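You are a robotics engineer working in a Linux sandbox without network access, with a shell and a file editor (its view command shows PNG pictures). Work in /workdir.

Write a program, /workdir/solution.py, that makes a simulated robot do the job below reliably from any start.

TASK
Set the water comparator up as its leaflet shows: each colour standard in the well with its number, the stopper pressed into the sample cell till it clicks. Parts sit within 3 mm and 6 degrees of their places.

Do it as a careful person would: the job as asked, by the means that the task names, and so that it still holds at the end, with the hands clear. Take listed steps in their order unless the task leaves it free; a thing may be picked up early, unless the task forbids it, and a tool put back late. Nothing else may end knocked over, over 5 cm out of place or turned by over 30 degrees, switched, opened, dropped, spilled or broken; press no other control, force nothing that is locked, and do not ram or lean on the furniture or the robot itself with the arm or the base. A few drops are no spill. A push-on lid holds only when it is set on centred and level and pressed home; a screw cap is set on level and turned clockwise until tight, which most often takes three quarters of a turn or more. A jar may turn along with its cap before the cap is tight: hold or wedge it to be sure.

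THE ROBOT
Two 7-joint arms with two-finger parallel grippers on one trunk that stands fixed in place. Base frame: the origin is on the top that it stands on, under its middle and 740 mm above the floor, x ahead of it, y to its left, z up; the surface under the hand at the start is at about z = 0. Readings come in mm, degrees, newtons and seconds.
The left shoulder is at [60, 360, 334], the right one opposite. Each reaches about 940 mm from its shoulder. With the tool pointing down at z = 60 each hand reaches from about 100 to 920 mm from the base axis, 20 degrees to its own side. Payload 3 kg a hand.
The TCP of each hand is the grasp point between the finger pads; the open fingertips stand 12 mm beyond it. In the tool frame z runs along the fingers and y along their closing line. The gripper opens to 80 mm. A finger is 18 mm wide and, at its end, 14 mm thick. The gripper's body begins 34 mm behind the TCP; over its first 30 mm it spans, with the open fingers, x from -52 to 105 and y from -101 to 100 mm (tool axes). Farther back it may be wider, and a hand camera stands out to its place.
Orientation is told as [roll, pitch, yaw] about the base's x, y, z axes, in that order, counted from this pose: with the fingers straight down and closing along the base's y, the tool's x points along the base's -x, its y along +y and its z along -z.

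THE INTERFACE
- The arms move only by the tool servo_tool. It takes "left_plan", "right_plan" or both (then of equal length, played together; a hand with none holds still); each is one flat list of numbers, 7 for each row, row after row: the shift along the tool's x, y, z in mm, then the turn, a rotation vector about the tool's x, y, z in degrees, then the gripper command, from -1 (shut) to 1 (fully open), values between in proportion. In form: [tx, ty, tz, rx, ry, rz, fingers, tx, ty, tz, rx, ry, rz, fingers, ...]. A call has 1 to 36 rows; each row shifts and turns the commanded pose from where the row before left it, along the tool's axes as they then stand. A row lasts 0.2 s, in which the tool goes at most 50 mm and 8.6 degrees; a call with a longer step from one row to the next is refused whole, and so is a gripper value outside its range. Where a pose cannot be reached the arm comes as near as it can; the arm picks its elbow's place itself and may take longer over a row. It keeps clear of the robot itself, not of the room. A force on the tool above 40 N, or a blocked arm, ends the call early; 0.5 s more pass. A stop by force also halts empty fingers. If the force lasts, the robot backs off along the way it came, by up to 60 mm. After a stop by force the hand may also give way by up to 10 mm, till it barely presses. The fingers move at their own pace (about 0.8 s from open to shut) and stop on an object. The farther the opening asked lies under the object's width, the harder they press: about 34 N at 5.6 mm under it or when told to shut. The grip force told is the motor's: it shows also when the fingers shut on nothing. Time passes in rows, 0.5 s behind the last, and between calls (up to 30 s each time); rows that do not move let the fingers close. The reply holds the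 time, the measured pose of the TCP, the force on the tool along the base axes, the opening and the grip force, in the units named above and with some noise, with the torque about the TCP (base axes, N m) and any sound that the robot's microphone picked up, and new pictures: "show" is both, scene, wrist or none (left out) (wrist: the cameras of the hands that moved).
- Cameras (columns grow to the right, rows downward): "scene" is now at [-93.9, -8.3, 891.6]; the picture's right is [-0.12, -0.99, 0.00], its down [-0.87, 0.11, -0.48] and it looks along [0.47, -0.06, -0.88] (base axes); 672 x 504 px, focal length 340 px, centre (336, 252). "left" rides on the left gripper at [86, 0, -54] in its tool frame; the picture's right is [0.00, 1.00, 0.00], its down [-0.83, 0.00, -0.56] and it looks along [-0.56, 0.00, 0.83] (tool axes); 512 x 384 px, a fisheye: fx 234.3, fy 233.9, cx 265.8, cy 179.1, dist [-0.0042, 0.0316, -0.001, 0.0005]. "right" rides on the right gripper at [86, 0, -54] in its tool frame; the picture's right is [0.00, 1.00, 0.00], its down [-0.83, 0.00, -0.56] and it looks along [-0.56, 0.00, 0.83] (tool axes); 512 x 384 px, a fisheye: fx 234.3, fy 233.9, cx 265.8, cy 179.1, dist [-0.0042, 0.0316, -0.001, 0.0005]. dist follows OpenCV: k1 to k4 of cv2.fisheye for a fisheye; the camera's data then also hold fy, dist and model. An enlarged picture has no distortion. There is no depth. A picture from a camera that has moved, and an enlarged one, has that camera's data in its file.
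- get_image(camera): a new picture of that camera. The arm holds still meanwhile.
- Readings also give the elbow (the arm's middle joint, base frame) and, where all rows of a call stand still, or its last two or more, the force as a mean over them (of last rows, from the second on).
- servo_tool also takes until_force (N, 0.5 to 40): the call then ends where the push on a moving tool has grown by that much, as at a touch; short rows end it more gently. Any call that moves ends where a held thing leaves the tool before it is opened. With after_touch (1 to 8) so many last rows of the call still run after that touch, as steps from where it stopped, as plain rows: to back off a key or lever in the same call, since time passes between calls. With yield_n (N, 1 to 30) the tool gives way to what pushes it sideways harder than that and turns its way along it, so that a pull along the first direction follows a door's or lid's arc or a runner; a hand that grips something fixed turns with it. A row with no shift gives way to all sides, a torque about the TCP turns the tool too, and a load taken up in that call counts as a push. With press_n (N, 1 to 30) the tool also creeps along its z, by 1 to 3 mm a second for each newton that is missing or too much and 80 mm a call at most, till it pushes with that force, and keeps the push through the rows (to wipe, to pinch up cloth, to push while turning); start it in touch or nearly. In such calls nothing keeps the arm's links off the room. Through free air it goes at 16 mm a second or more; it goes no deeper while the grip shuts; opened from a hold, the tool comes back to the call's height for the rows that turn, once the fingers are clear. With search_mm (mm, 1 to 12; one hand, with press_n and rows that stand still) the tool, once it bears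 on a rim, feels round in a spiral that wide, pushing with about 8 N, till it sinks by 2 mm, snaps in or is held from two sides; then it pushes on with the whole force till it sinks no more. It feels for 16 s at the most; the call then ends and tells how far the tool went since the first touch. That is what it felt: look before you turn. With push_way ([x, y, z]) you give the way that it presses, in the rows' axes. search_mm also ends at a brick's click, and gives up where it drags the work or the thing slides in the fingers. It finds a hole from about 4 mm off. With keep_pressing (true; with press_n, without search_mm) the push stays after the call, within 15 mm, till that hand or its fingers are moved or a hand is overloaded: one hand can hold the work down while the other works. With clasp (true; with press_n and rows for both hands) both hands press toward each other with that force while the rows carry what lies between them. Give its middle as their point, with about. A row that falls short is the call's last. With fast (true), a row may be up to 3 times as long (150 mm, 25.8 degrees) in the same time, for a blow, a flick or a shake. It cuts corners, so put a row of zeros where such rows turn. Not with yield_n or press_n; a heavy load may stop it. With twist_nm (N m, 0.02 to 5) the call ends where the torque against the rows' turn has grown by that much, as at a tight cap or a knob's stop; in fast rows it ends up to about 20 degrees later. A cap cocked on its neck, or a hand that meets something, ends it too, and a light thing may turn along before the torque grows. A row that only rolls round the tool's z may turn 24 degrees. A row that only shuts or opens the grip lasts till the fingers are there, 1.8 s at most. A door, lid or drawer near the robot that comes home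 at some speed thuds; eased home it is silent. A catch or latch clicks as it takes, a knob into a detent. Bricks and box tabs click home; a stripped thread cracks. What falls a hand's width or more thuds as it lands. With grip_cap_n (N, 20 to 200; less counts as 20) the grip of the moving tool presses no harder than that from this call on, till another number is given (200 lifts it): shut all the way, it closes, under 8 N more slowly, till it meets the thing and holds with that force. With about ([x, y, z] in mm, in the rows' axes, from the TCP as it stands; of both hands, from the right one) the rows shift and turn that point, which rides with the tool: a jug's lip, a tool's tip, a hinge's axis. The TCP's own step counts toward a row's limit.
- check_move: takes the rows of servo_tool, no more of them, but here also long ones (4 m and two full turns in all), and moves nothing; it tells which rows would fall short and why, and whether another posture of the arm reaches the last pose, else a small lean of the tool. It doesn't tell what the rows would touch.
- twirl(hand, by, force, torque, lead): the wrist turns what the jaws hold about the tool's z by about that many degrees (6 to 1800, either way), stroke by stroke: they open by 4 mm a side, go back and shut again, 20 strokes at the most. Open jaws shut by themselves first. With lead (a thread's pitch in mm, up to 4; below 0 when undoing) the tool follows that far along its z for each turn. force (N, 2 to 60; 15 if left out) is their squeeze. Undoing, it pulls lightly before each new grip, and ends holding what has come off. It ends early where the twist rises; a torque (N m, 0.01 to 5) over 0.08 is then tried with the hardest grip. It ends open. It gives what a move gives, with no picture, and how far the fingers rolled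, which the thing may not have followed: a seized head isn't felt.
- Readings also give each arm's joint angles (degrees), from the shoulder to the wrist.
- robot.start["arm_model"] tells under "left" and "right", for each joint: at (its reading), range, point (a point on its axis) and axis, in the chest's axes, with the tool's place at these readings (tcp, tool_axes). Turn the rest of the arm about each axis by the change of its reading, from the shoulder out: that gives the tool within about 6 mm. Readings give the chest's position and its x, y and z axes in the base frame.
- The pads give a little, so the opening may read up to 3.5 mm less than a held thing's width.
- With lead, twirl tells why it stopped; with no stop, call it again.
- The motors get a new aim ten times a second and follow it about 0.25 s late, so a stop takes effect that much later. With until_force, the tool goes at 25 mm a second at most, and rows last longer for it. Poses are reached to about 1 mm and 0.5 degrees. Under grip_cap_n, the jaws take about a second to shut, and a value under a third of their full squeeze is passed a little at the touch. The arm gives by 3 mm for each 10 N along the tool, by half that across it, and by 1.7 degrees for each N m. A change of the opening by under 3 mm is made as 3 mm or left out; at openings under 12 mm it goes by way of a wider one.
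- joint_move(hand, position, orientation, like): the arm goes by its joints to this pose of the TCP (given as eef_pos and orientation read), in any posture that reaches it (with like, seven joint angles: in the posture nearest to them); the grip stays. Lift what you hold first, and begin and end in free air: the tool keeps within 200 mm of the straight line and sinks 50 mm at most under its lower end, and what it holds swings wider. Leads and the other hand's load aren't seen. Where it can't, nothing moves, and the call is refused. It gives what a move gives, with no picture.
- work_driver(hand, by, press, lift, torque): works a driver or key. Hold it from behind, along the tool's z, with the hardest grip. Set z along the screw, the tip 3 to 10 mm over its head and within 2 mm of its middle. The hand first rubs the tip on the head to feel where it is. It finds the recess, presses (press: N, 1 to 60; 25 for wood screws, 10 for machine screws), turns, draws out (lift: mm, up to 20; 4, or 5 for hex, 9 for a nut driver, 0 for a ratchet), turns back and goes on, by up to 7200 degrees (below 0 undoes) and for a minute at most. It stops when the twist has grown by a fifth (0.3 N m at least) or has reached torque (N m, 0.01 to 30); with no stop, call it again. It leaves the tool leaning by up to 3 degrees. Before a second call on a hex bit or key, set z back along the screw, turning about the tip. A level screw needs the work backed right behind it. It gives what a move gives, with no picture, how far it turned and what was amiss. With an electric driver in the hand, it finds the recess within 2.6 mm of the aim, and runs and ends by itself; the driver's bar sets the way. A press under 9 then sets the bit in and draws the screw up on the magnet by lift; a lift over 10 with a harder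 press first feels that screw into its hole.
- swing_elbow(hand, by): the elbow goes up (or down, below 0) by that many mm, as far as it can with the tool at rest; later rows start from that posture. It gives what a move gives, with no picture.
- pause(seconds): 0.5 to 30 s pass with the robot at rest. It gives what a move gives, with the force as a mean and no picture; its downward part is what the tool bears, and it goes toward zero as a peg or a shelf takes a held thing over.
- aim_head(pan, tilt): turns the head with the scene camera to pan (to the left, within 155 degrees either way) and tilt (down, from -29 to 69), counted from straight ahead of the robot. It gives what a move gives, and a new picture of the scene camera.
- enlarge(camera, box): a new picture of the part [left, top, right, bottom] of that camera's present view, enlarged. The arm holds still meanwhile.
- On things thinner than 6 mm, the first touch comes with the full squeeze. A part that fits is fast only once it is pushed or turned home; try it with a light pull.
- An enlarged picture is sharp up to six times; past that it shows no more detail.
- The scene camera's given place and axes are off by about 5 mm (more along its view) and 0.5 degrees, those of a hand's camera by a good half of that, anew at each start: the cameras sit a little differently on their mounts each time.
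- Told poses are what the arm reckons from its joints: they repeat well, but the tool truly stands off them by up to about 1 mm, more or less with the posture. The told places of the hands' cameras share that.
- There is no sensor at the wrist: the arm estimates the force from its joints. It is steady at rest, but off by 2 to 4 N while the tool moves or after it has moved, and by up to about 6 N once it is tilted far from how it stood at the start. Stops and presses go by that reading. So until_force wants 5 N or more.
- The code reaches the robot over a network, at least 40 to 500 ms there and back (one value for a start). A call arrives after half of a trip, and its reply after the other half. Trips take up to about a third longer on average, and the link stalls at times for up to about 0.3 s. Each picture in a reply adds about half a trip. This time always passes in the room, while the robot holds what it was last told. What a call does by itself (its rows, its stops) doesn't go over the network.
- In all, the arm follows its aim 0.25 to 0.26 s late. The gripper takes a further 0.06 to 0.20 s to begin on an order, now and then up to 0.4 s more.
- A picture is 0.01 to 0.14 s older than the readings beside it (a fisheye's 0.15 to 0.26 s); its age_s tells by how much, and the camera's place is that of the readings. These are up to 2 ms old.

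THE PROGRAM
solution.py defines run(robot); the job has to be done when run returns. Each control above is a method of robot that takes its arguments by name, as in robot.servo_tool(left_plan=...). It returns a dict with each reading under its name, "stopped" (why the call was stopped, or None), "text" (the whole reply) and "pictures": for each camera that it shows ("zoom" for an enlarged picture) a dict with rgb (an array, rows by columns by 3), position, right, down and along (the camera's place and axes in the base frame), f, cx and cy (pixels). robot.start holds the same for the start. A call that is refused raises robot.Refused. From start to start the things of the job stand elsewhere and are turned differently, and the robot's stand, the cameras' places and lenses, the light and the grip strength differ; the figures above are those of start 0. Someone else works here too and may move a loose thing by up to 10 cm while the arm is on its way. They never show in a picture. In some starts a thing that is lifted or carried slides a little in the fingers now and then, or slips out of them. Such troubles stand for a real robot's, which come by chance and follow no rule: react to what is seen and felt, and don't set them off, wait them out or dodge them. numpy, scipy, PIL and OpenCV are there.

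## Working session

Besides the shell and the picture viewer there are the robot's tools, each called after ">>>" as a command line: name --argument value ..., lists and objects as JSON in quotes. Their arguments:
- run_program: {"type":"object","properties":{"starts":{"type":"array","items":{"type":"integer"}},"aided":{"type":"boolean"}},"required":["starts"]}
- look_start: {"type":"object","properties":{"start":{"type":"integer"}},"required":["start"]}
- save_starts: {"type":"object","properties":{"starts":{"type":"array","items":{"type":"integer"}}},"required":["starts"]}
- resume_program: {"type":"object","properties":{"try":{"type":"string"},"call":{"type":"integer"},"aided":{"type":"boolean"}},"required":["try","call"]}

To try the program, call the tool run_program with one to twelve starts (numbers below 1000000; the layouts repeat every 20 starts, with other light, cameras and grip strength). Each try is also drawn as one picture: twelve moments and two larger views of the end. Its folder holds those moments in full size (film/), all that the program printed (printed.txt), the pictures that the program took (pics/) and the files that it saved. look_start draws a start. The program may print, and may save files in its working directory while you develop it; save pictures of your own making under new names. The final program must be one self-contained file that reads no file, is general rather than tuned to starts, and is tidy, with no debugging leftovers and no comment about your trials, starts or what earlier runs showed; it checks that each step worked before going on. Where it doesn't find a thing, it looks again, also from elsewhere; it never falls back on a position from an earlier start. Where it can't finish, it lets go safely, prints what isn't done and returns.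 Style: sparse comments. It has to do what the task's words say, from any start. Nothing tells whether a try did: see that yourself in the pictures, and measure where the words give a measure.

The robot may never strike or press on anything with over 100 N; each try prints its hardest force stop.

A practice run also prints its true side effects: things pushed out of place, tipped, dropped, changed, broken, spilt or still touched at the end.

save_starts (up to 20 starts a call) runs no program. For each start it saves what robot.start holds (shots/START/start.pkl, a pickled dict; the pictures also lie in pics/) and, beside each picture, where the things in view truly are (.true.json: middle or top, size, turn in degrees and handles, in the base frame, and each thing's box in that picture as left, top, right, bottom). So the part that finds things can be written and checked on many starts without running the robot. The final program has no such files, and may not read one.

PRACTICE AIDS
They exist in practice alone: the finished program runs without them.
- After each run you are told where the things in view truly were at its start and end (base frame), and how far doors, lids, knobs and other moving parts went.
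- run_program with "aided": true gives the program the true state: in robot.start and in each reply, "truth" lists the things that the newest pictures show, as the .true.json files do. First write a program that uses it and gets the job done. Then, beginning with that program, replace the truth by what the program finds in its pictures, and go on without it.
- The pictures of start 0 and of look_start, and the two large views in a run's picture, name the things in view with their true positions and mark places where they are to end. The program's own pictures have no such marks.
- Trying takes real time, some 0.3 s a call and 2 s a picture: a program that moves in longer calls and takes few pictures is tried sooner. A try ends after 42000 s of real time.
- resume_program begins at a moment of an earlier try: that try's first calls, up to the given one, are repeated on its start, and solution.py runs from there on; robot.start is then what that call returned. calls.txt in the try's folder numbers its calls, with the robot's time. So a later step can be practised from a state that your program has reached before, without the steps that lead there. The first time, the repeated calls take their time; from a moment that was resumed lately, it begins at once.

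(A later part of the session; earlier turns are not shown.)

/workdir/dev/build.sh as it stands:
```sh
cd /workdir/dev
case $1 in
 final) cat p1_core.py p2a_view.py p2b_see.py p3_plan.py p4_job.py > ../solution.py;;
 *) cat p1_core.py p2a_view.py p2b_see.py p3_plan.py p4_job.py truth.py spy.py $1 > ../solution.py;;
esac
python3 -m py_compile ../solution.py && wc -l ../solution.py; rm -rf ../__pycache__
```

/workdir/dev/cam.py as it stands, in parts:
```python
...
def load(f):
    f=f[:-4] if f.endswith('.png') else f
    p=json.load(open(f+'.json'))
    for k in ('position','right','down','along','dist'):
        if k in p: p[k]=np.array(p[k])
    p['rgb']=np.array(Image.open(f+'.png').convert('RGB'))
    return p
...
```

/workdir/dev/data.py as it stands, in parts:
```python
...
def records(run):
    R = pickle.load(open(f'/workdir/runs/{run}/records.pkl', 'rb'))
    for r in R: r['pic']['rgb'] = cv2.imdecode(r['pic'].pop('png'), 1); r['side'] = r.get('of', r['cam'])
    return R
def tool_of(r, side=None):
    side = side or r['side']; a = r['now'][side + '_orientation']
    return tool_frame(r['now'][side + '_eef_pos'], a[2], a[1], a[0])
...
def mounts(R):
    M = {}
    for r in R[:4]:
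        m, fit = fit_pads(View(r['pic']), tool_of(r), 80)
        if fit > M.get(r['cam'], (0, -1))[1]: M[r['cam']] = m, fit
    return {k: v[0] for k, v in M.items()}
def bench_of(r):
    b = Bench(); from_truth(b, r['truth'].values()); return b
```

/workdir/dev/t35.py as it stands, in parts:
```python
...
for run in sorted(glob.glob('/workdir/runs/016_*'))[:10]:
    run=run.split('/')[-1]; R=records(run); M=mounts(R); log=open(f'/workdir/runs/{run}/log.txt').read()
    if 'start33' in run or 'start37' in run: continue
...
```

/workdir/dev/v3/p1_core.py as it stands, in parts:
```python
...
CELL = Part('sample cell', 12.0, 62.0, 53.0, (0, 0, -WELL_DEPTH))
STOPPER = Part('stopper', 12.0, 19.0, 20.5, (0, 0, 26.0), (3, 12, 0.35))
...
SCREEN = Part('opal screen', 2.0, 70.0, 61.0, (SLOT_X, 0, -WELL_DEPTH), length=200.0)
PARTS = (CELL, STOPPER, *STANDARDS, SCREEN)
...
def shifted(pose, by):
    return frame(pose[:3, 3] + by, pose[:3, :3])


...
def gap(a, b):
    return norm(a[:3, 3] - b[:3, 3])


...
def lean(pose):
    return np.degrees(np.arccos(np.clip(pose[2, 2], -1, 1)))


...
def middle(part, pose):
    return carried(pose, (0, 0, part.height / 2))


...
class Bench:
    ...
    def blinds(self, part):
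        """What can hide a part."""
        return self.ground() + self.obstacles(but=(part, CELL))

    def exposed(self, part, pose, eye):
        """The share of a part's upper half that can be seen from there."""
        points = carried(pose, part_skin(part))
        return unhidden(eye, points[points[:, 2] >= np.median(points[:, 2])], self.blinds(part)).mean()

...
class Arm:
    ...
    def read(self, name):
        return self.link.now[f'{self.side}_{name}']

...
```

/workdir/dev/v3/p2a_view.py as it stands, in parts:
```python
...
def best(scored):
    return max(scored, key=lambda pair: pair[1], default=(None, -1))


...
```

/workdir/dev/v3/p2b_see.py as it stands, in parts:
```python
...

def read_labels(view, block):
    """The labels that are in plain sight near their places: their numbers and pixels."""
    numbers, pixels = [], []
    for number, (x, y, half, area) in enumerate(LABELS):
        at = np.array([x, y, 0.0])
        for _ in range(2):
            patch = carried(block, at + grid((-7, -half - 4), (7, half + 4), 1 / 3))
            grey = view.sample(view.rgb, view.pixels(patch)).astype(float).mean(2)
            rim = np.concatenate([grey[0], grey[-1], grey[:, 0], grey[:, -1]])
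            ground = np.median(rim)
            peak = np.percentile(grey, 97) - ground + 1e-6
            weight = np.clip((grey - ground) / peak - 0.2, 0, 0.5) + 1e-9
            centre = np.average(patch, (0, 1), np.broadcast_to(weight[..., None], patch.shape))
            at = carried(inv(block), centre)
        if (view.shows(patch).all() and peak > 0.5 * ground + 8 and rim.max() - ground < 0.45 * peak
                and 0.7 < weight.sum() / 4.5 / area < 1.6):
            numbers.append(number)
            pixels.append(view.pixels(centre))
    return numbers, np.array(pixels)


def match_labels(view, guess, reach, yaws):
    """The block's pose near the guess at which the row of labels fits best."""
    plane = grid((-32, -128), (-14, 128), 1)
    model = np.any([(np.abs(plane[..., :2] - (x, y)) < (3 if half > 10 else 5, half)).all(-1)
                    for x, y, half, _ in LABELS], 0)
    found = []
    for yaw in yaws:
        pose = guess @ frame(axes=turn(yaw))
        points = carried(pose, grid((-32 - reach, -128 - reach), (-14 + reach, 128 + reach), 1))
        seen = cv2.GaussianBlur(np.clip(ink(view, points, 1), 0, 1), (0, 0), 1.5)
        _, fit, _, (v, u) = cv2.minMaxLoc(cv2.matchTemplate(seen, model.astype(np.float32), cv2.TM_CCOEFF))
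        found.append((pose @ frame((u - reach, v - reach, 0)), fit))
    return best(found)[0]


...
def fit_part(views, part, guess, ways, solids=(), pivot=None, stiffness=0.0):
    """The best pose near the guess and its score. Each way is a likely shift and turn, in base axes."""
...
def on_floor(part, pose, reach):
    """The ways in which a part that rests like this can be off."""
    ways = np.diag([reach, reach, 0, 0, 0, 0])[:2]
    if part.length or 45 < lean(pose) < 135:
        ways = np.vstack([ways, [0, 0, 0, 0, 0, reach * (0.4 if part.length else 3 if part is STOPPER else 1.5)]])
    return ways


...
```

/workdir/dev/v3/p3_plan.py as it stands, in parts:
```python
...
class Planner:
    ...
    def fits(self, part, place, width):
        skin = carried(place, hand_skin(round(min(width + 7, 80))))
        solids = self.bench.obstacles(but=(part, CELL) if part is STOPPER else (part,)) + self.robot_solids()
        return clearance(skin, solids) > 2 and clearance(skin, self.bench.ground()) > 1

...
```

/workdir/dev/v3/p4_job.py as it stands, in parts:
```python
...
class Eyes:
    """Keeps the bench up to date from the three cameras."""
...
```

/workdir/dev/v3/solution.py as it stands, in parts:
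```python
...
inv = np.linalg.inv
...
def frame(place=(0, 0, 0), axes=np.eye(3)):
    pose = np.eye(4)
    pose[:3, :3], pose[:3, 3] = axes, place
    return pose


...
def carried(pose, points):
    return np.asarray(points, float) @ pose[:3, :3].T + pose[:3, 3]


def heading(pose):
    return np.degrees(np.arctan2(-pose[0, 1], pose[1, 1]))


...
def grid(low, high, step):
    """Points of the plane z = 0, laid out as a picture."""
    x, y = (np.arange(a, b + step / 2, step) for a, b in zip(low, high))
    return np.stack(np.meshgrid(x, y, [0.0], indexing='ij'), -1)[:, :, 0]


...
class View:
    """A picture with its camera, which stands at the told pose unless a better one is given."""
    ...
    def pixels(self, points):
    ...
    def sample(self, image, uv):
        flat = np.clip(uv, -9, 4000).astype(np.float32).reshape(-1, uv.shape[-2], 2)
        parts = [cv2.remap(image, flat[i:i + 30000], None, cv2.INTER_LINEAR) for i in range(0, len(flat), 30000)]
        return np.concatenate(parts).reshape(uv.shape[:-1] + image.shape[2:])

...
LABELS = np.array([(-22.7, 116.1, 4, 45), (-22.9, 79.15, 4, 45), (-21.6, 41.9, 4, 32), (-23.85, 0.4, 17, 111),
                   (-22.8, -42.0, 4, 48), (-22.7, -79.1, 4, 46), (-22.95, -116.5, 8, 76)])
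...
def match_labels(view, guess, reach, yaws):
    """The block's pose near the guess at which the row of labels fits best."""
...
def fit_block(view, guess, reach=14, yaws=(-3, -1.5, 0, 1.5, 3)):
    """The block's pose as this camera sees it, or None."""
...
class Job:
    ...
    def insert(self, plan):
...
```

View /workdir/pics/a.png

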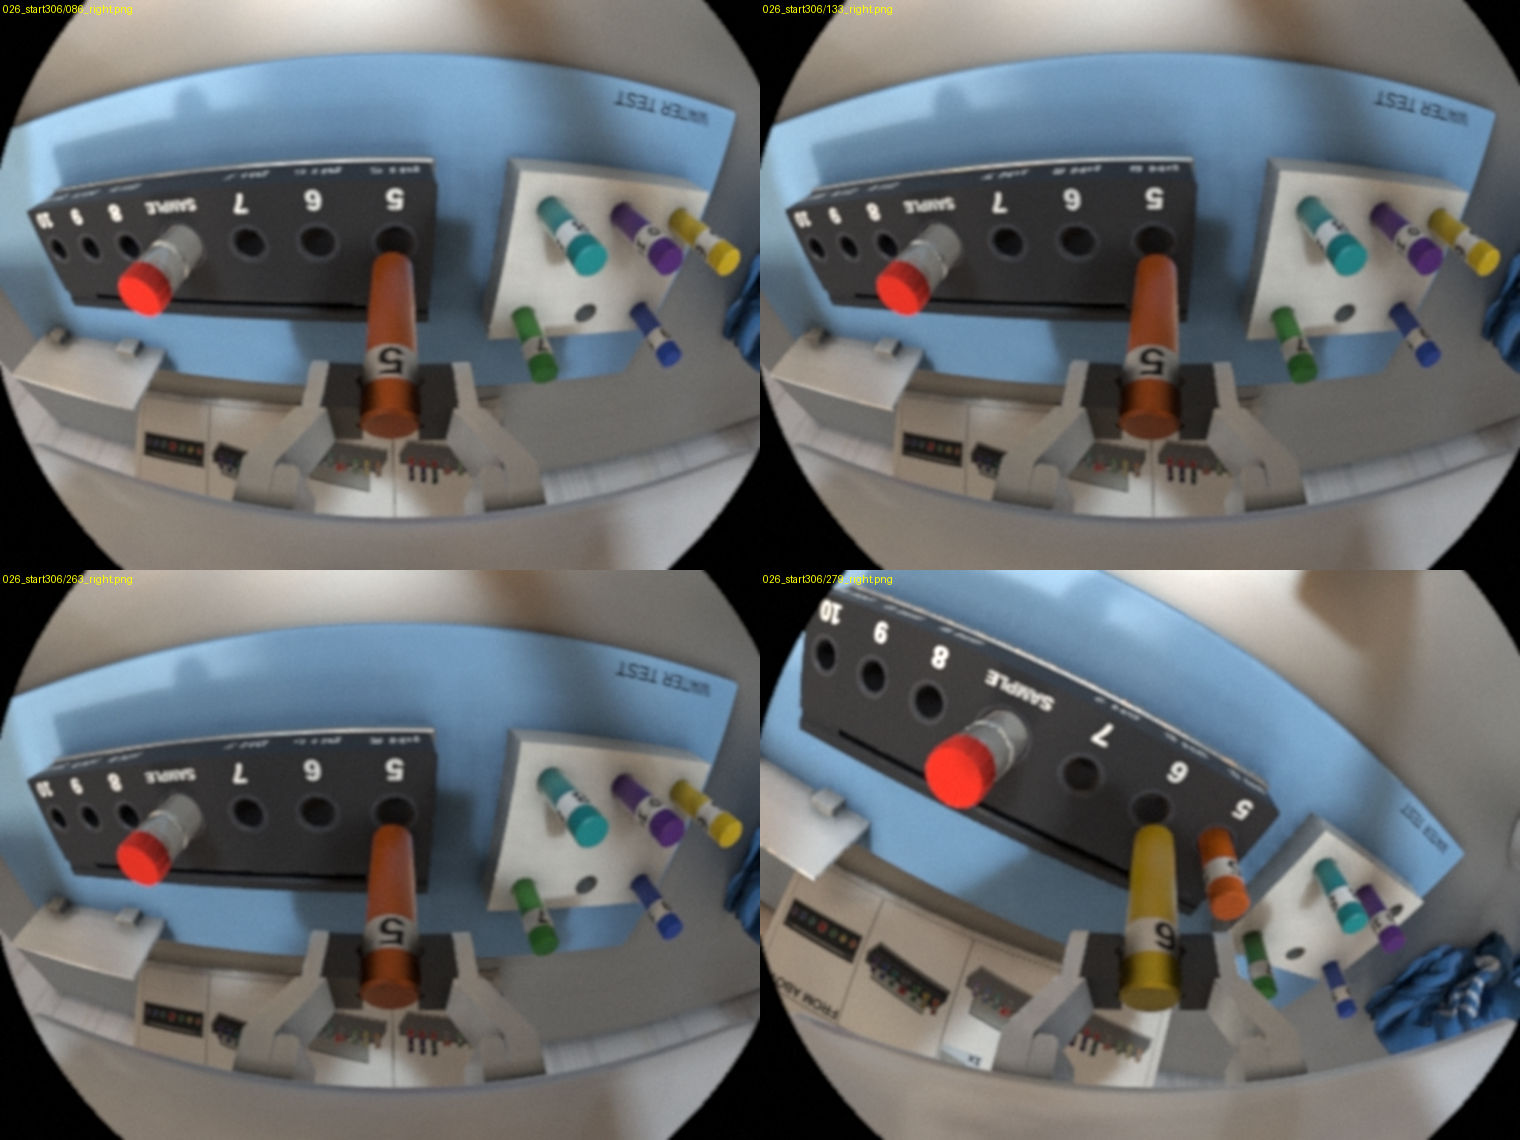

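```bash
cd /workdir; cat dev/data.py | head -70; cat > dev/t50.py <<'E'
import sys, json, glob
sys.path.insert(0,'/workdir')
import numpy as np
from PIL import Image
import importlib.util
spec=importlib.util.spec_from_file_location('S','/workdir/solution.py'); S=importlib.util.module_from_spec(spec); sys.modules['S']=S; spec.loader.exec_module(S)
from S import *
def pic(f):
    p=json.load(open(f+'.json')); p['rgb']=np.array(Image.open(f+'.png').convert('RGB')); return p
def diag(view, block):
    out=[]
    for number,(x,y,half,area) in enumerate(LABELS):
        at=np.array([x,y,0.])
        for _ in range(2):
            patch = carried(block, at + grid((-7, -half - 4), (7, half + 4), 1 / 3))
            grey = view.sample(view.rgb, view.pixels(patch)).astype(float).mean(2)
            rim = np.concatenate([grey[0], grey[-1], grey[:, 0], grey[:, -1]])
            ground = np.median(rim)
            peak = np.percentile(grey, 97) - ground + 1e-6
            weight = np.clip((grey - ground) / peak - 0.2, 0, 0.5) + 1e-9
            centre = np.average(patch, (0, 1), np.broadcast_to(weight[..., None], patch.shape))
            at = carried(inv(block), centre)
        out.append((ground,peak,(rim.max()-ground)/peak,weight.sum()/4.5/area))
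    return np.array(out)
if __name__=='__main__':
  np.set_printoptions(precision=2,suppress=True,linewidth=160)
  for n in ('086','133','177','221','263','279'):
    v=View(pic('/workdir/runs/026_start306/pics/%s_right'%n))
    g=frame((254,-100,52))
    b=match_labels(v,g,14,(-3,-1.5,0,1.5,3))
    print(n,b[:3,3],heading(b), fit_block(v,g) is not None); print(diag(v,b).T)
E
python3 dev/t50.py
```

```text
import pickle, glob, json, time, sys
for _f in ('p1_core','p2a_view','p2b_see','p3_plan','truth'):
    try: exec(open(f'/workdir/dev/{_f}.py').read())
    except FileNotFoundError: pass
def records(run):
    R = pickle.load(open(f'/workdir/runs/{run}/records.pkl', 'rb'))
    for r in R: r['pic']['rgb'] = cv2.imdecode(r['pic'].pop('png'), 1); r['side'] = r.get('of', r['cam'])
    return R
def tool_of(r, side=None):
    side = side or r['side']; a = r['now'][side + '_orientation']
    return tool_frame(r['now'][side + '_eef_pos'], a[2], a[1], a[0])
RUNS = sorted(d.split('/')[-2] for d in glob.glob('/workdir/runs/*/records.pkl') if d.split('/')[-2][:3] in ('009', '010'))
def draw(view, pts, im=None, col=(0, 255, 0), k=1):
    if im is None: im = cv2.resize(view.rgb, None, fx=k, fy=k, interpolation=cv2.INTER_CUBIC)
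    for u, v in (view.pixels(np.asarray(pts, float).reshape(-1, 3)) + 0.5) * k - 0.5:
        if abs(u) < 9000 and abs(v) < 9000: cv2.circle(im, (int(round(u * 8)), int(round(v * 8))), 8, col, -1, cv2.LINE_AA, 3)
    return im
def sheet(ims, cols=3, w=448, out='/workdir/pics/a.png'):
    ims = [cv2.resize(i, (w, w * 3 // 4), interpolation=cv2.INTER_AREA) for i in ims]
    ims += [np.zeros_like(ims[0])] * (-len(ims) % cols)
    cv2.imwrite(out, np.vstack([np.hstack(ims[i:i + cols]) for i in range(0, len(ims), cols)])[..., ::-1])
np.set_printoptions(suppress=True,linewidth=200,precision=2)
def shot(s):
    S=pickle.load(open(f'/workdir/shots/{s}/start.pkl','rb'))
    T=[t for c in ['scene','left','right'] for t in json.load(open(f'/workdir/shots/{s}/pics/000_{c}.true.json'))['things']]
    return S,T
def hand_view(r, off):
    return View(r['pic'], tool_of(r)@off)
def offsets(R):
    return {r['cam']:fit_pads(View(r['pic']),tool_of(r),80)[0] for r in R if r['tag']=='fingers' and r['cam']!='zoom'}
def mosaic(R,i=0):
    views=[View(r['pic']) for r in R[i:i+4]]; b=Bench(); from_truth(b,R[i]['truth'].values()); c=b.board[:2,3]
    return top_view(views,c-(260,540),c+(190,540),1/1.3), b
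exec(open('/workdir/dev/p4_job.py').read())
def mounts(R):
    M = {}
    for r in R[:4]:
        m, fit = fit_pads(View(r['pic']), tool_of(r), 80)
        if fit > M.get(r['cam'], (0, -1))[1]: M[r['cam']] = m, fit
    return {k: v[0] for k, v in M.items()}
def bench_of(r):
    b = Bench(); from_truth(b, r['truth'].values()); return b
086 [ 253. -101.   52.] -0.0 False
[[ 50.67  51.    53.67  56.67  62.    64.33  66.67]
 [155.   150.33 157.33 132.67 170.61 158.33 140.33]
 [  0.02   0.03   0.25   0.05   0.05   0.07   0.1 ]
 [  1.51   1.55   1.64   1.88   1.87   2.03   2.3 ]]
133 [ 252. -101.   52.] -0.0 False
[[ 46.33  46.33  49.    52.    57.    59.    61.67]
 [143.   141.   145.33 121.   157.27 149.94 129.33]
 [  0.02   0.02   0.29   0.05   0.07   0.05   0.11]
 [  1.5    1.53   1.65   1.82   1.88   1.98   2.27]]
177 [ 253. -101.   52.] -0.0 False
[[ 46.33  47.    50.33  53.    57.    59.    63.33]
 [147.94 141.67 147.33 123.33 157.67 147.   131.  ]
 [  0.02   0.03   0.3    0.04   0.1    0.09   0.11]
 [  1.5    1.52   1.66   1.8    1.93   2.06   2.29]]
221 [ 253. -101.   52.] -0.0 False
[[ 47.    48.33  50.33  53.67  58.67  59.67  63.  ]
 [148.33 143.   148.21 124.33 158.94 151.33 132.  ]
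 [  0.02   0.02   0.28   0.05   0.08   0.09   0.1 ]
 [  1.52   1.53   1.65   1.84   1.92   2.05   2.29]]
263 [ 253. -101.   52.] -0.0 False
[[ 45.    46.    48.    51.    55.67  56.33  60.33]
 [142.27 136.67 142.61 118.   151.   145.   125.67]
 [  0.02   0.02   0.23   0.05   0.08   0.07   0.1 ]
 [  1.51   1.52   1.62   1.73   1.93   2.02   2.26]]
279 [ 253. -101.   52.] -0.0 True
[[ 51.67  51.33  55.33  60.    64.67  63.5   63.  ]
 [146.94 152.94 167.27 137.67 182.67 179.83 173.33]
 [  0.02   0.02   0.25   0.04   0.02   0.03   0.04]
 [  1.59   1.52   1.49   1.66   1.57   1.64   1.94]]
```

```bash
cd /workdir; cat dev/spy.py | head -60; nproc; ls runs/*/records.pkl | wc -l; python3 - <<'E'
exec(open('/workdir/dev/data.py').read())
R=records('025_start213') 
from collections import Counter
print(Counter((r['tag'],r['cam']) for r in R))
print(R[12].keys())
E
```

```text
# ---- dev instrumentation
import sys, pickle, time, traceback
np.set_printoptions(suppress=True, precision=1, linewidth=200)
_run, REC, TRUTH = run, [], {}
def _truth(part):
    t = TRUTH.get(part.name)
    return t and true_pose(part, t)
def _err(part, pose):
    T = _truth(part)
    return '' if T is None or pose is None else f'err {middle(part, pose) - middle(part, T)} ax {np.degrees(np.arccos(np.clip(pose[:3,2] @ T[:3,2], -1, 1))):.0f}'
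_call = Link.__call__
def _spy(self, control, **a):
    r = _call(self, control, **a)
    self.n = getattr(self, 'n', 0) + 1
    for t in r.get('truth', []): TRUTH[t['name'].replace(' colour', '').replace('cell stopper', 'stopper')] = t
    ex = [l[:110] for l in r['text'].split('\n') if l and 'joints allow' not in l and 'stops so far' not in l and not l.startswith(('t:', 'left_', 'right_', 'chest', 'head pan'))]
    if control in ('servo_tool', 'check_move') and (ex and ('fall short' in r['text'] or control == 'servo_tool') or 'until_force' in a or 'press_n' in a):
        s = 'left' if 'left_plan' in a else 'right'
        print(f'      #{self.n} {control}', self.now['t'], s, self.now[s + '_eef_pos'], 'F', self.now[s + '_contact_force'], 'w', self.now[s + '_grip_width'], ex or '')
    for cam, p in r.get('pictures', {}).items():
        q = {k: v for k, v in p.items() if k != 'rgb'}; q['png'] = cv2.imencode('.png', p['rgb'])[1]
        REC.append(dict(n=self.n, tag=sys._getframe(1).f_code.co_name, cam=cam, pic=q, truth=dict(TRUTH), now={k: v for k, v in self.now.items() if k.startswith(('left_', 'right_'))}))
    return r
Link.__call__ = _spy
def _wrap(cls, name, say):
    f = getattr(cls, name)
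    def g(self, *a, **k):
        t0 = time.process_time(); r = f(self, *a, **k); dt = time.process_time() - t0
        s = say(self, r, *a)
        if s: print(f'  [{len(REC) - 1}]', name, s, f'({dt:.0f}s)' if dt > 3 else ''); sys.stdout.flush()
        return r
    setattr(cls, name, g)
_d = lambda part, p: 'None' if p is None else f'{middle(part, p)} lean {lean(p):.0f}'
_say = lambda part, r: f'{part.name} {_d(part, r[0])} fit {r[1]:.2f} {_err(part, r[0])}'
_wrap(Eyes, 'search', lambda s, r, v, part, *a: (len(v.rgb) == 384 or best(r)[1] < 0.9 or lean(best(r)[0]) > 5) and _say(part, best(r)))
_wrap(Eyes, 'study', lambda s, r, v, part, place: f'{len(v)} views ' + _say(part, r))
_wrap(Eyes, 'still_there', lambda s, r, v, part: not r and 'NO')
_wrap(Job, 'circle', lambda s, r, part, place: f'{place} {len(r)} views')
_wrap(Job, 'hand_over', lambda s, p, plan: f'{p.arm.side} hold {p.hold[:3, 3]} ' + _err(SCREEN, p.arm.pose @ p.hold))
_wrap(Job, 'drag_screen', lambda s, r: _d(SCREEN, s.bench.parts[SCREEN]))
_wrap(Eyes, 'block', lambda s, r, v: f'{s.bench.block[:3, 3]} {heading(s.bench.block):.2f}')
_wrap(Eyes, 'overview', lambda s, r: f'board {s.bench.board[:2, 3]} block {s.bench.block[:3, 3]} {heading(s.bench.block):.2f}')
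_wrap(Job, 'choose', lambda s, p, part: p and f'=== {part.name} w{p.width:.0f} {p.arm.side} {p.arm.angles(p.pick).round()} > {p.arm.angles(p.place)[:2].round()} slack {p.opening - p.width} to {_d(part, p.target)} #{s.link.n}')
_wrap(Job, 'check', lambda s, r, v, part: f'{part.name} {s.bench.parts[part][:3, 3] - s.bench.seat(part)[:3, 3]} done {part in s.done}')
_wrap(Job, 'sink', lambda s, r, p: f'height {s.height(p):.1f}')
_wrap(Job, 'slide_in', lambda s, r, p, a: f'{r} height {s.height(p):.1f}')
_wrap(Job, 'clear_for', lambda s, r, a: abs(a.read('joint angles')[2]) > 20 and f'j {a.read("joint angles")}')
_wrap(Job, 'press', lambda s, r, p: f'height {s.height(p):.1f} {s.link.sounds}')
_wrap(Job, 'push_home', lambda s, r, p: f'{p.name} {s.link.sounds}')
_wrap(Job, 'take_stock', lambda s, r, v: 'missing ' + str([p.name for p in PARTS if p not in s.bench.parts]) + ' done %d' % len(s.done))
_in = Eyes.in_hand
def _in2(self, views, plan):
    h = plan.hold.copy(); _in(self, views, plan)
    print(f'  [{len(REC) - 1}] in_hand moved', (plan.hold - h)[:3, 3], f'{angle_between(h, plan.hold):.1f}deg', _err(plan.part, plan.arm.pose @ plan.hold))
Eyes.in_hand = _in2
def run(robot):
    out = sys.stdout; sys.stdout = open('log.txt', 'w')
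    try: _run(robot)
2
109
Counter({('play', 'left'): 31, ('play', 'right'): 25, ('enlarged', 'zoom'): 13, ('hand', 'right'): 6, ('overview', 'scene'): 4, ('calibrate', 'left'): 2, ('calibrate', 'right'): 2, ('whole', 'scene'): 1})
dict_keys(['n', 'tag', 'cam', 'pic', 'truth', 'now', 'side'])
```

```bash
cd /workdir; cat dev/truth.py; cat > dev/t51.py <<'E'
exec(open('/workdir/dev/data.py').read())
import re, inspect
src=open('/workdir/dev/p2b_see.py').read()
fn=src[src.index('def read_labels'):src.index('def match_labels')]
def setlim(hi):
    exec(fn.replace('< 1.6', f'< {hi}'), globals())
runs=sorted(d.split('/')[-2] for d in glob.glob('/workdir/runs/02[2-5]_*/records.pkl'))
k=int(sys.argv[1]); out=[]
for run in runs[k::2]:
    R=records(run); M=mounts(R)
    idx=[int(m) for m in re.findall(r'\[(\d+)\] block ', open(f'/workdir/runs/{run}/log.txt').read())]
    for i in idx:
        r=R[i]
        if r['cam'] not in M: continue
        T=bench_of(r).block
        for blur in (0,1.0,1.6):
            p=dict(r['pic'])
            if blur: p['rgb']=cv2.GaussianBlur(p['rgb'],(0,0),blur)
            v=View(p, tool_of(r)@M[r['cam']])
            # the well under the hand
            y=carried(inv(T),tool_of(r)[:3,3])[1]
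            for hi in (1.6,2.2,3.0):
                setlim(hi)
                b=fit_block(v,T)
                n=len(read_labels(v,b)[0]) if b is not None else 0
                e=carried(b,(0,y,0))-carried(T,(0,y,0)) if b is not None else np.full(3,np.nan)
                out.append((run,i,blur,hi,n,*e))
pickle.dump(out,open(f'/tmp/t51_{k}.pkl','wb'))
E
(python3 dev/t51.py 0 & python3 dev/t51.py 1; wait); python3 - <<'E'
import pickle,numpy as np
o=sum((pickle.load(open(f'/tmp/t51_{k}.pkl','rb')) for k in (0,1)),[])
A=np.array([x[2:] for x in o],float)
np.set_printoptions(precision=2,suppress=True)
base=A[(A[:,0]==0)&(A[:,1]==1.6)]
for blur in (0,1,1.6):
  for hi in (1.6,2.2,3.0):
    a=A[(A[:,0]==blur)&(A[:,1]==hi)]; e=a[:,3:]; d=e-base[:,3:]
    print(blur,hi,len(a),'fail',np.isnan(e[:,0]).sum(),'n',a[:,2].mean().round(1),'mean',np.nanmean(e,0),'sd',np.nanstd(e,0),'max',np.nanmax(abs(e),0),'| vs base sd',np.nanstd(d,0),'max',np.nanmax(abs(d),0))
E
```

```text
def true_pose(part, t):
    c = np.array(t['centre'], float)
    if part.length:
        R = turn(t['yaw'], 0, t['tilt'])
    else:
        R = turn(t['yaw'], 0, t['tilt'])
    return frame(c - R[:, 2] * part.height / 2, R)


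def from_truth(bench, things):
    T = {t['name'].replace(' colour', '').replace('cell stopper', 'stopper'): t for t in things}
    if 'blue parts board' in T:
        t = T['blue parts board']; bench.board = frame((*t['centre'][:2], 0), turn(t['yaw'] + 90))
    elif bench.board is None:
        bench.board = frame(np.array(T['opal screen']['centre']) * (1, 1, 0) - (95, -200, 0))
    if 'comparator block' in T:
        t = T['comparator block']; bench.block = frame((*t['centre'][:2], 52), turn(t['yaw'] + 90)) @ frame((-10, 0, 0))
    elif bench.block is None:
        bench.block = bench.board @ frame((-43, 0, 52))
    if 'comparator leaflet' in T:
        t = T['comparator leaflet']; bench.leaflet = frame((*t['centre'][:2], 0), turn(t['yaw'] + 90)) @ frame((-97, 0, 0), turn(0, 29))
    for part in PARTS:
        if part.name in T:
            bench.parts[part] = true_pose(part, T[part.name])
    return T
0 1.6 258 fail 0 n 6.5 mean [ 0.12  0.08 -0.72] sd [0.53 0.44 0.41] max [1.43 1.32 1.75] | vs base sd [0. 0. 0.] max [0. 0. 0.]
0 2.2 258 fail 0 n 6.9 mean [ 0.12  0.08 -0.72] sd [0.54 0.43 0.45] max [1.6  1.32 2.25] | vs base sd [0.04 0.02 0.12] max [0.26 0.15 0.7 ]
0 3.0 258 fail 0 n 6.9 mean [ 0.12  0.08 -0.72] sd [0.54 0.43 0.45] max [1.6  1.32 2.25] | vs base sd [0.04 0.02 0.12] max [0.26 0.15 0.7 ]
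1 1.6 258 fail 9 n 5.4 mean [ 0.09  0.06 -0.69] sd [0.52 0.45 0.42] max [1.42 1.31 1.63] | vs base sd [0.09 0.05 0.23] max [0.75 0.29 1.73]
1 2.2 258 fail 0 n 6.9 mean [ 0.1   0.07 -0.71] sd [0.54 0.44 0.46] max [1.56 1.31 2.23] | vs base sd [0.05 0.03 0.13] max [0.24 0.15 0.69]
1 3.0 258 fail 0 n 6.9 mean [ 0.1   0.07 -0.71] sd [0.54 0.44 0.46] max [1.56 1.31 2.23] | vs base sd [0.05 0.03 0.13] max [0.24 0.15 0.69]
1.6 1.6 258 fail 76 n 3.0 mean [ 0.13  0.04 -0.68] sd [0.48 0.46 0.47] max [1.88 1.26 2.05] | vs base sd [0.18 0.1  0.4 ] max [0.83 0.39 1.78]
1.6 2.2 258 fail 0 n 6.9 mean [ 0.08  0.06 -0.7 ] sd [0.53 0.44 0.47] max [1.52 1.3  2.2 ] | vs base sd [0.05 0.04 0.14] max [0.3  0.15 0.67]
1.6 3.0 258 fail 0 n 6.9 mean [ 0.08  0.06 -0.7 ] sd [0.53 0.44 0.47] max [1.52 1.3  2.2 ] | vs base sd [0.05 0.04 0.14] max [0.3  0.15 0.67]
```

```bash
cd /workdir; sed -i 's|and 0.7 < weight.sum() / 4.5 / area < 1.6):|and 0.7 < weight.sum() / 4.5 / area < 2.5):|' dev/p2b_see.py; grep -n "area < " dev/p2b_see.py
cat > dev/t52.py <<'E'
exec(open('/workdir/dev/data.py').read())
import re
runs=sorted(d.split('/')[-2] for d in glob.glob('/workdir/runs/02[3-5]_*/records.pkl'))
k=int(sys.argv[1]); out=[]
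NAMES={p.name:p for p in PARTS}
def soft(p,blur):
    p=dict(p)
    if blur: p['rgb']=cv2.GaussianBlur(p['rgb'],(0,0),blur)
    return p
for run in runs[k::2][:8]:
    R=records(run); log=open(f'/workdir/runs/{run}/log.txt').read()
    M0=mounts(R)
    for blur in (0,1.3):
        M=mounts([dict(r,pic=soft(r['pic'],blur)) for r in R[:4]])
        for c in M: out.append((run,blur,'mount',c,0,*(M[c]-M0[c])[:3,3]))
        def view(i): 
            r=R[i]; return View(soft(r['pic'],blur), tool_of(r)@M[r['cam']])
        for m in re.finditer(r'\[(\d+)\] (search|check) (sample cell|stopper|\w+ standard|opal screen)', log):
            i,kind,part=int(m[1]),m[2],NAMES[m[3]]
            if R[i]['cam'] not in M: continue
            b=bench_of(R[i]); 
            if part not in b.parts or lean(b.parts[part])>5: continue
            E=Eyes(None,b); T=b.parts[part]; v=view(i)
            if kind=='search':
                pose,fit=best(E.fits([v],part,[shifted(T,(1.5,-1,0))],4))
                out.append((run,blur,'hover',part.name,fit,*(middle(part,pose)-middle(part,T))))
                if R[i+1]['cam']==R[i]['cam'] and gap(tool_of(R[i]),tool_of(R[i+1]))<55:
                    v=view(i+1)
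                    if b.exposed(part,T,v.eye)>=.75:
                        pose,fit=fit_part([v], part, T, on_floor(part, T, 1.5), b.blinds(part), stiffness=0.003)
                        out.append((run,blur,'still',part.name,fit,*(middle(part,pose)-middle(part,T))))
            elif part is not SCREEN:
                seat=b.seat(part)
                ways = [(0, 0, 4, 0, 0, 0), (0.3, 0, 0, 0, 0, 0), (0, 0.4, 0, 0, 0, 0)]
                pose, fit = fit_part([v], part, seat, ways, b.blinds(part), stiffness=0.01)
                out.append((run,blur,'check',part.name,fit,*(pose-seat)[:3,3]))
        for m in re.finditer(r'=== stopper.*?\[(\d+)\] in_hand', log, re.S):
            i=int(m[1]); b=bench_of(R[i]); b.parts.pop(STOPPER,None); E=Eyes(None,b)
            if R[i]['cam'] in M:
                out.append((run,blur,'cellseat','sample cell',best(E.fits([view(i)],CELL,[b.seat(CELL)],1))[1],0,0,0))
pickle.dump(out,open(f'/tmp/t52_{k}.pkl','wb'))
E
export OMP_NUM_THREADS=1 OPENBLAS_NUM_THREADS=1; (timeout 560 python3 dev/t52.py 0 & timeout 560 python3 dev/t52.py 1; wait); cat > dev/t53.py <<'E'
import pickle,numpy as np
o=sum((pickle.load(open(f'/tmp/t52_{k}.pkl','rb')) for k in (0,1)),[])
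np.set_printoptions(precision=2,suppress=True)
g={}
for run,blur,kind,name,*v in o:
    g.setdefault((kind,name.split()[-1] if kind!='mount' else '',blur),[]).append(v)
for k in sorted(g):
    a=np.array(g[k]); print(k,len(a),'fit min/med',a[:,0].min().round(2),np.median(a[:,0]).round(2),'mean',a[:,1:].mean(0),'max',abs(a[:,1:]).max(0))
E
python3 dev/t53.py
```

```text
80:                and 0.7 < weight.sum() / 4.5 / area < 2.5):
('cellseat', 'cell', 0) 16 fit min/med 0.81 0.97 mean [0. 0. 0.] max [0. 0. 0.]
('cellseat', 'cell', 1.3) 16 fit min/med 0.73 0.9 mean [0. 0. 0.] max [0. 0. 0.]
('check', 'cell', 0) 16 fit min/med 0.67 1.0 mean [-0.04 -0.13 -0.97] max [0.18 0.78 3.34]
('check', 'cell', 1.3) 16 fit min/med 0.57 0.94 mean [-0.03 -0.21 -0.81] max [0.14 0.84 5.63]
('check', 'standard', 0) 96 fit min/med 0.8 1.09 mean [-0.    0.01 -0.17] max [0.23 0.6  3.52]
('check', 'standard', 1.3) 96 fit min/med 0.75 1.0 mean [0.  0.  0.1] max [0.18 0.57 3.68]
('check', 'stopper', 0) 16 fit min/med 0.95 1.11 mean [ 0.01 -0.04 -0.06] max [0.35 0.63 2.  ]
('check', 'stopper', 1.3) 16 fit min/med 0.93 1.08 mean [-0.   -0.04  0.01] max [0.43 0.7  2.29]
('hover', 'cell', 0) 22 fit min/med 0.6 0.84 mean [-0.07  0.15  0.  ] max [3.19 2.06 0.  ]
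('hover', 'cell', 1.3) 22 fit min/med 0.45 0.72 mean [-0.11  0.13  0.  ] max [3.26 2.42 0.  ]
('hover', 'screen', 0) 16 fit min/med 0.93 1.06 mean [-0.01 -1.03  0.  ] max [2.31 5.82 0.  ]
('hover', 'screen', 1.3) 16 fit min/med 0.92 1.02 mean [-0.01 -1.31  0.  ] max [2.38 5.18 0.  ]
('hover', 'standard', 0) 107 fit min/med 0.69 1.05 mean [ 0.35 -0.07  0.  ] max [1.79 2.52 0.  ]
('hover', 'standard', 1.3) 107 fit min/med 0.65 0.96 mean [ 0.5  -0.08  0.  ] max [2.14 2.26 0.  ]
('hover', 'stopper', 0) 16 fit min/med 0.86 1.03 mean [-0.04 -0.28  0.  ] max [1.98 1.05 0.  ]
('hover', 'stopper', 1.3) 16 fit min/med 0.83 0.98 mean [ 0.04 -0.36  0.  ] max [2.15 1.18 0.  ]
('mount', '', 0) 32 fit min/med 0.0 0.0 mean [0. 0. 0.] max [0. 0. 0.]
('mount', '', 1.3) 32 fit min/med 0.0 0.0 mean [-0.04 -0.01 -0.02] max [0.16 0.06 0.09]
('still', 'cell', 0) 14 fit min/med 0.67 0.85 mean [-0.3  -0.09  0.  ] max [2.08 0.79 0.  ]
('still', 'cell', 1.3) 14 fit min/med 0.57 0.79 mean [-0.24 -0.1   0.  ] max [2.03 0.97 0.  ]
('still', 'screen', 0) 16 fit min/med 0.64 0.83 mean [-0.22  0.57  0.  ] max [4.64 3.11 0.  ]
('still', 'screen', 1.3) 16 fit min/med 0.58 0.76 mean [-0.16  0.61  0.  ] max [4.21 3.49 0.  ]
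('still', 'standard', 0) 96 fit min/med 0.65 0.96 mean [-0.05  0.03  0.  ] max [1.4  0.62 0.  ]
('still', 'standard', 1.3) 96 fit min/med 0.58 0.89 mean [0.18 0.   0.  ] max [1.36 0.74 0.  ]
('still', 'stopper', 0) 15 fit min/med 0.76 0.82 mean [-0.59 -0.22  0.  ] max [1.92 1.21 0.  ]
('still', 'stopper', 1.3) 15 fit min/med 0.73 0.78 mean [-0.34 -0.31  0.  ] max [1.9  1.14 0.  ]
```

```bash
cd /workdir; sh dev/build.sh final; python3 dev/lint.py | head -2; diff solution.py dev/v3/solution.py
```

```text
1796 ../solution.py
unused globals []
['# ---------------------------------------------------------------- geometry', '# ---------------------------------------------------------------- arms', '# ---------------------------------------------------------------- pictures', '# ---------------------------------------------------------------- fixtures', "# Each label on the block: the middle of its ink, half its width and the ink's area.", '# ---------------------------------------------------------------- parts', '# ---------------------------------------------------------------- planning', '# ---------------------------------------------------------------- looking', "            # Seen edge on, the screen doesn't show where its ends are.", '# ---------------------------------------------------------------- the job', "            # The hand's camera sees it edge on, so the next survey is its check."]
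718c718
<                 and 0.7 < weight.sum() / 4.5 / area < 2.5):
---
>                 and 0.7 < weight.sum() / 4.5 / area < 1.6):
```

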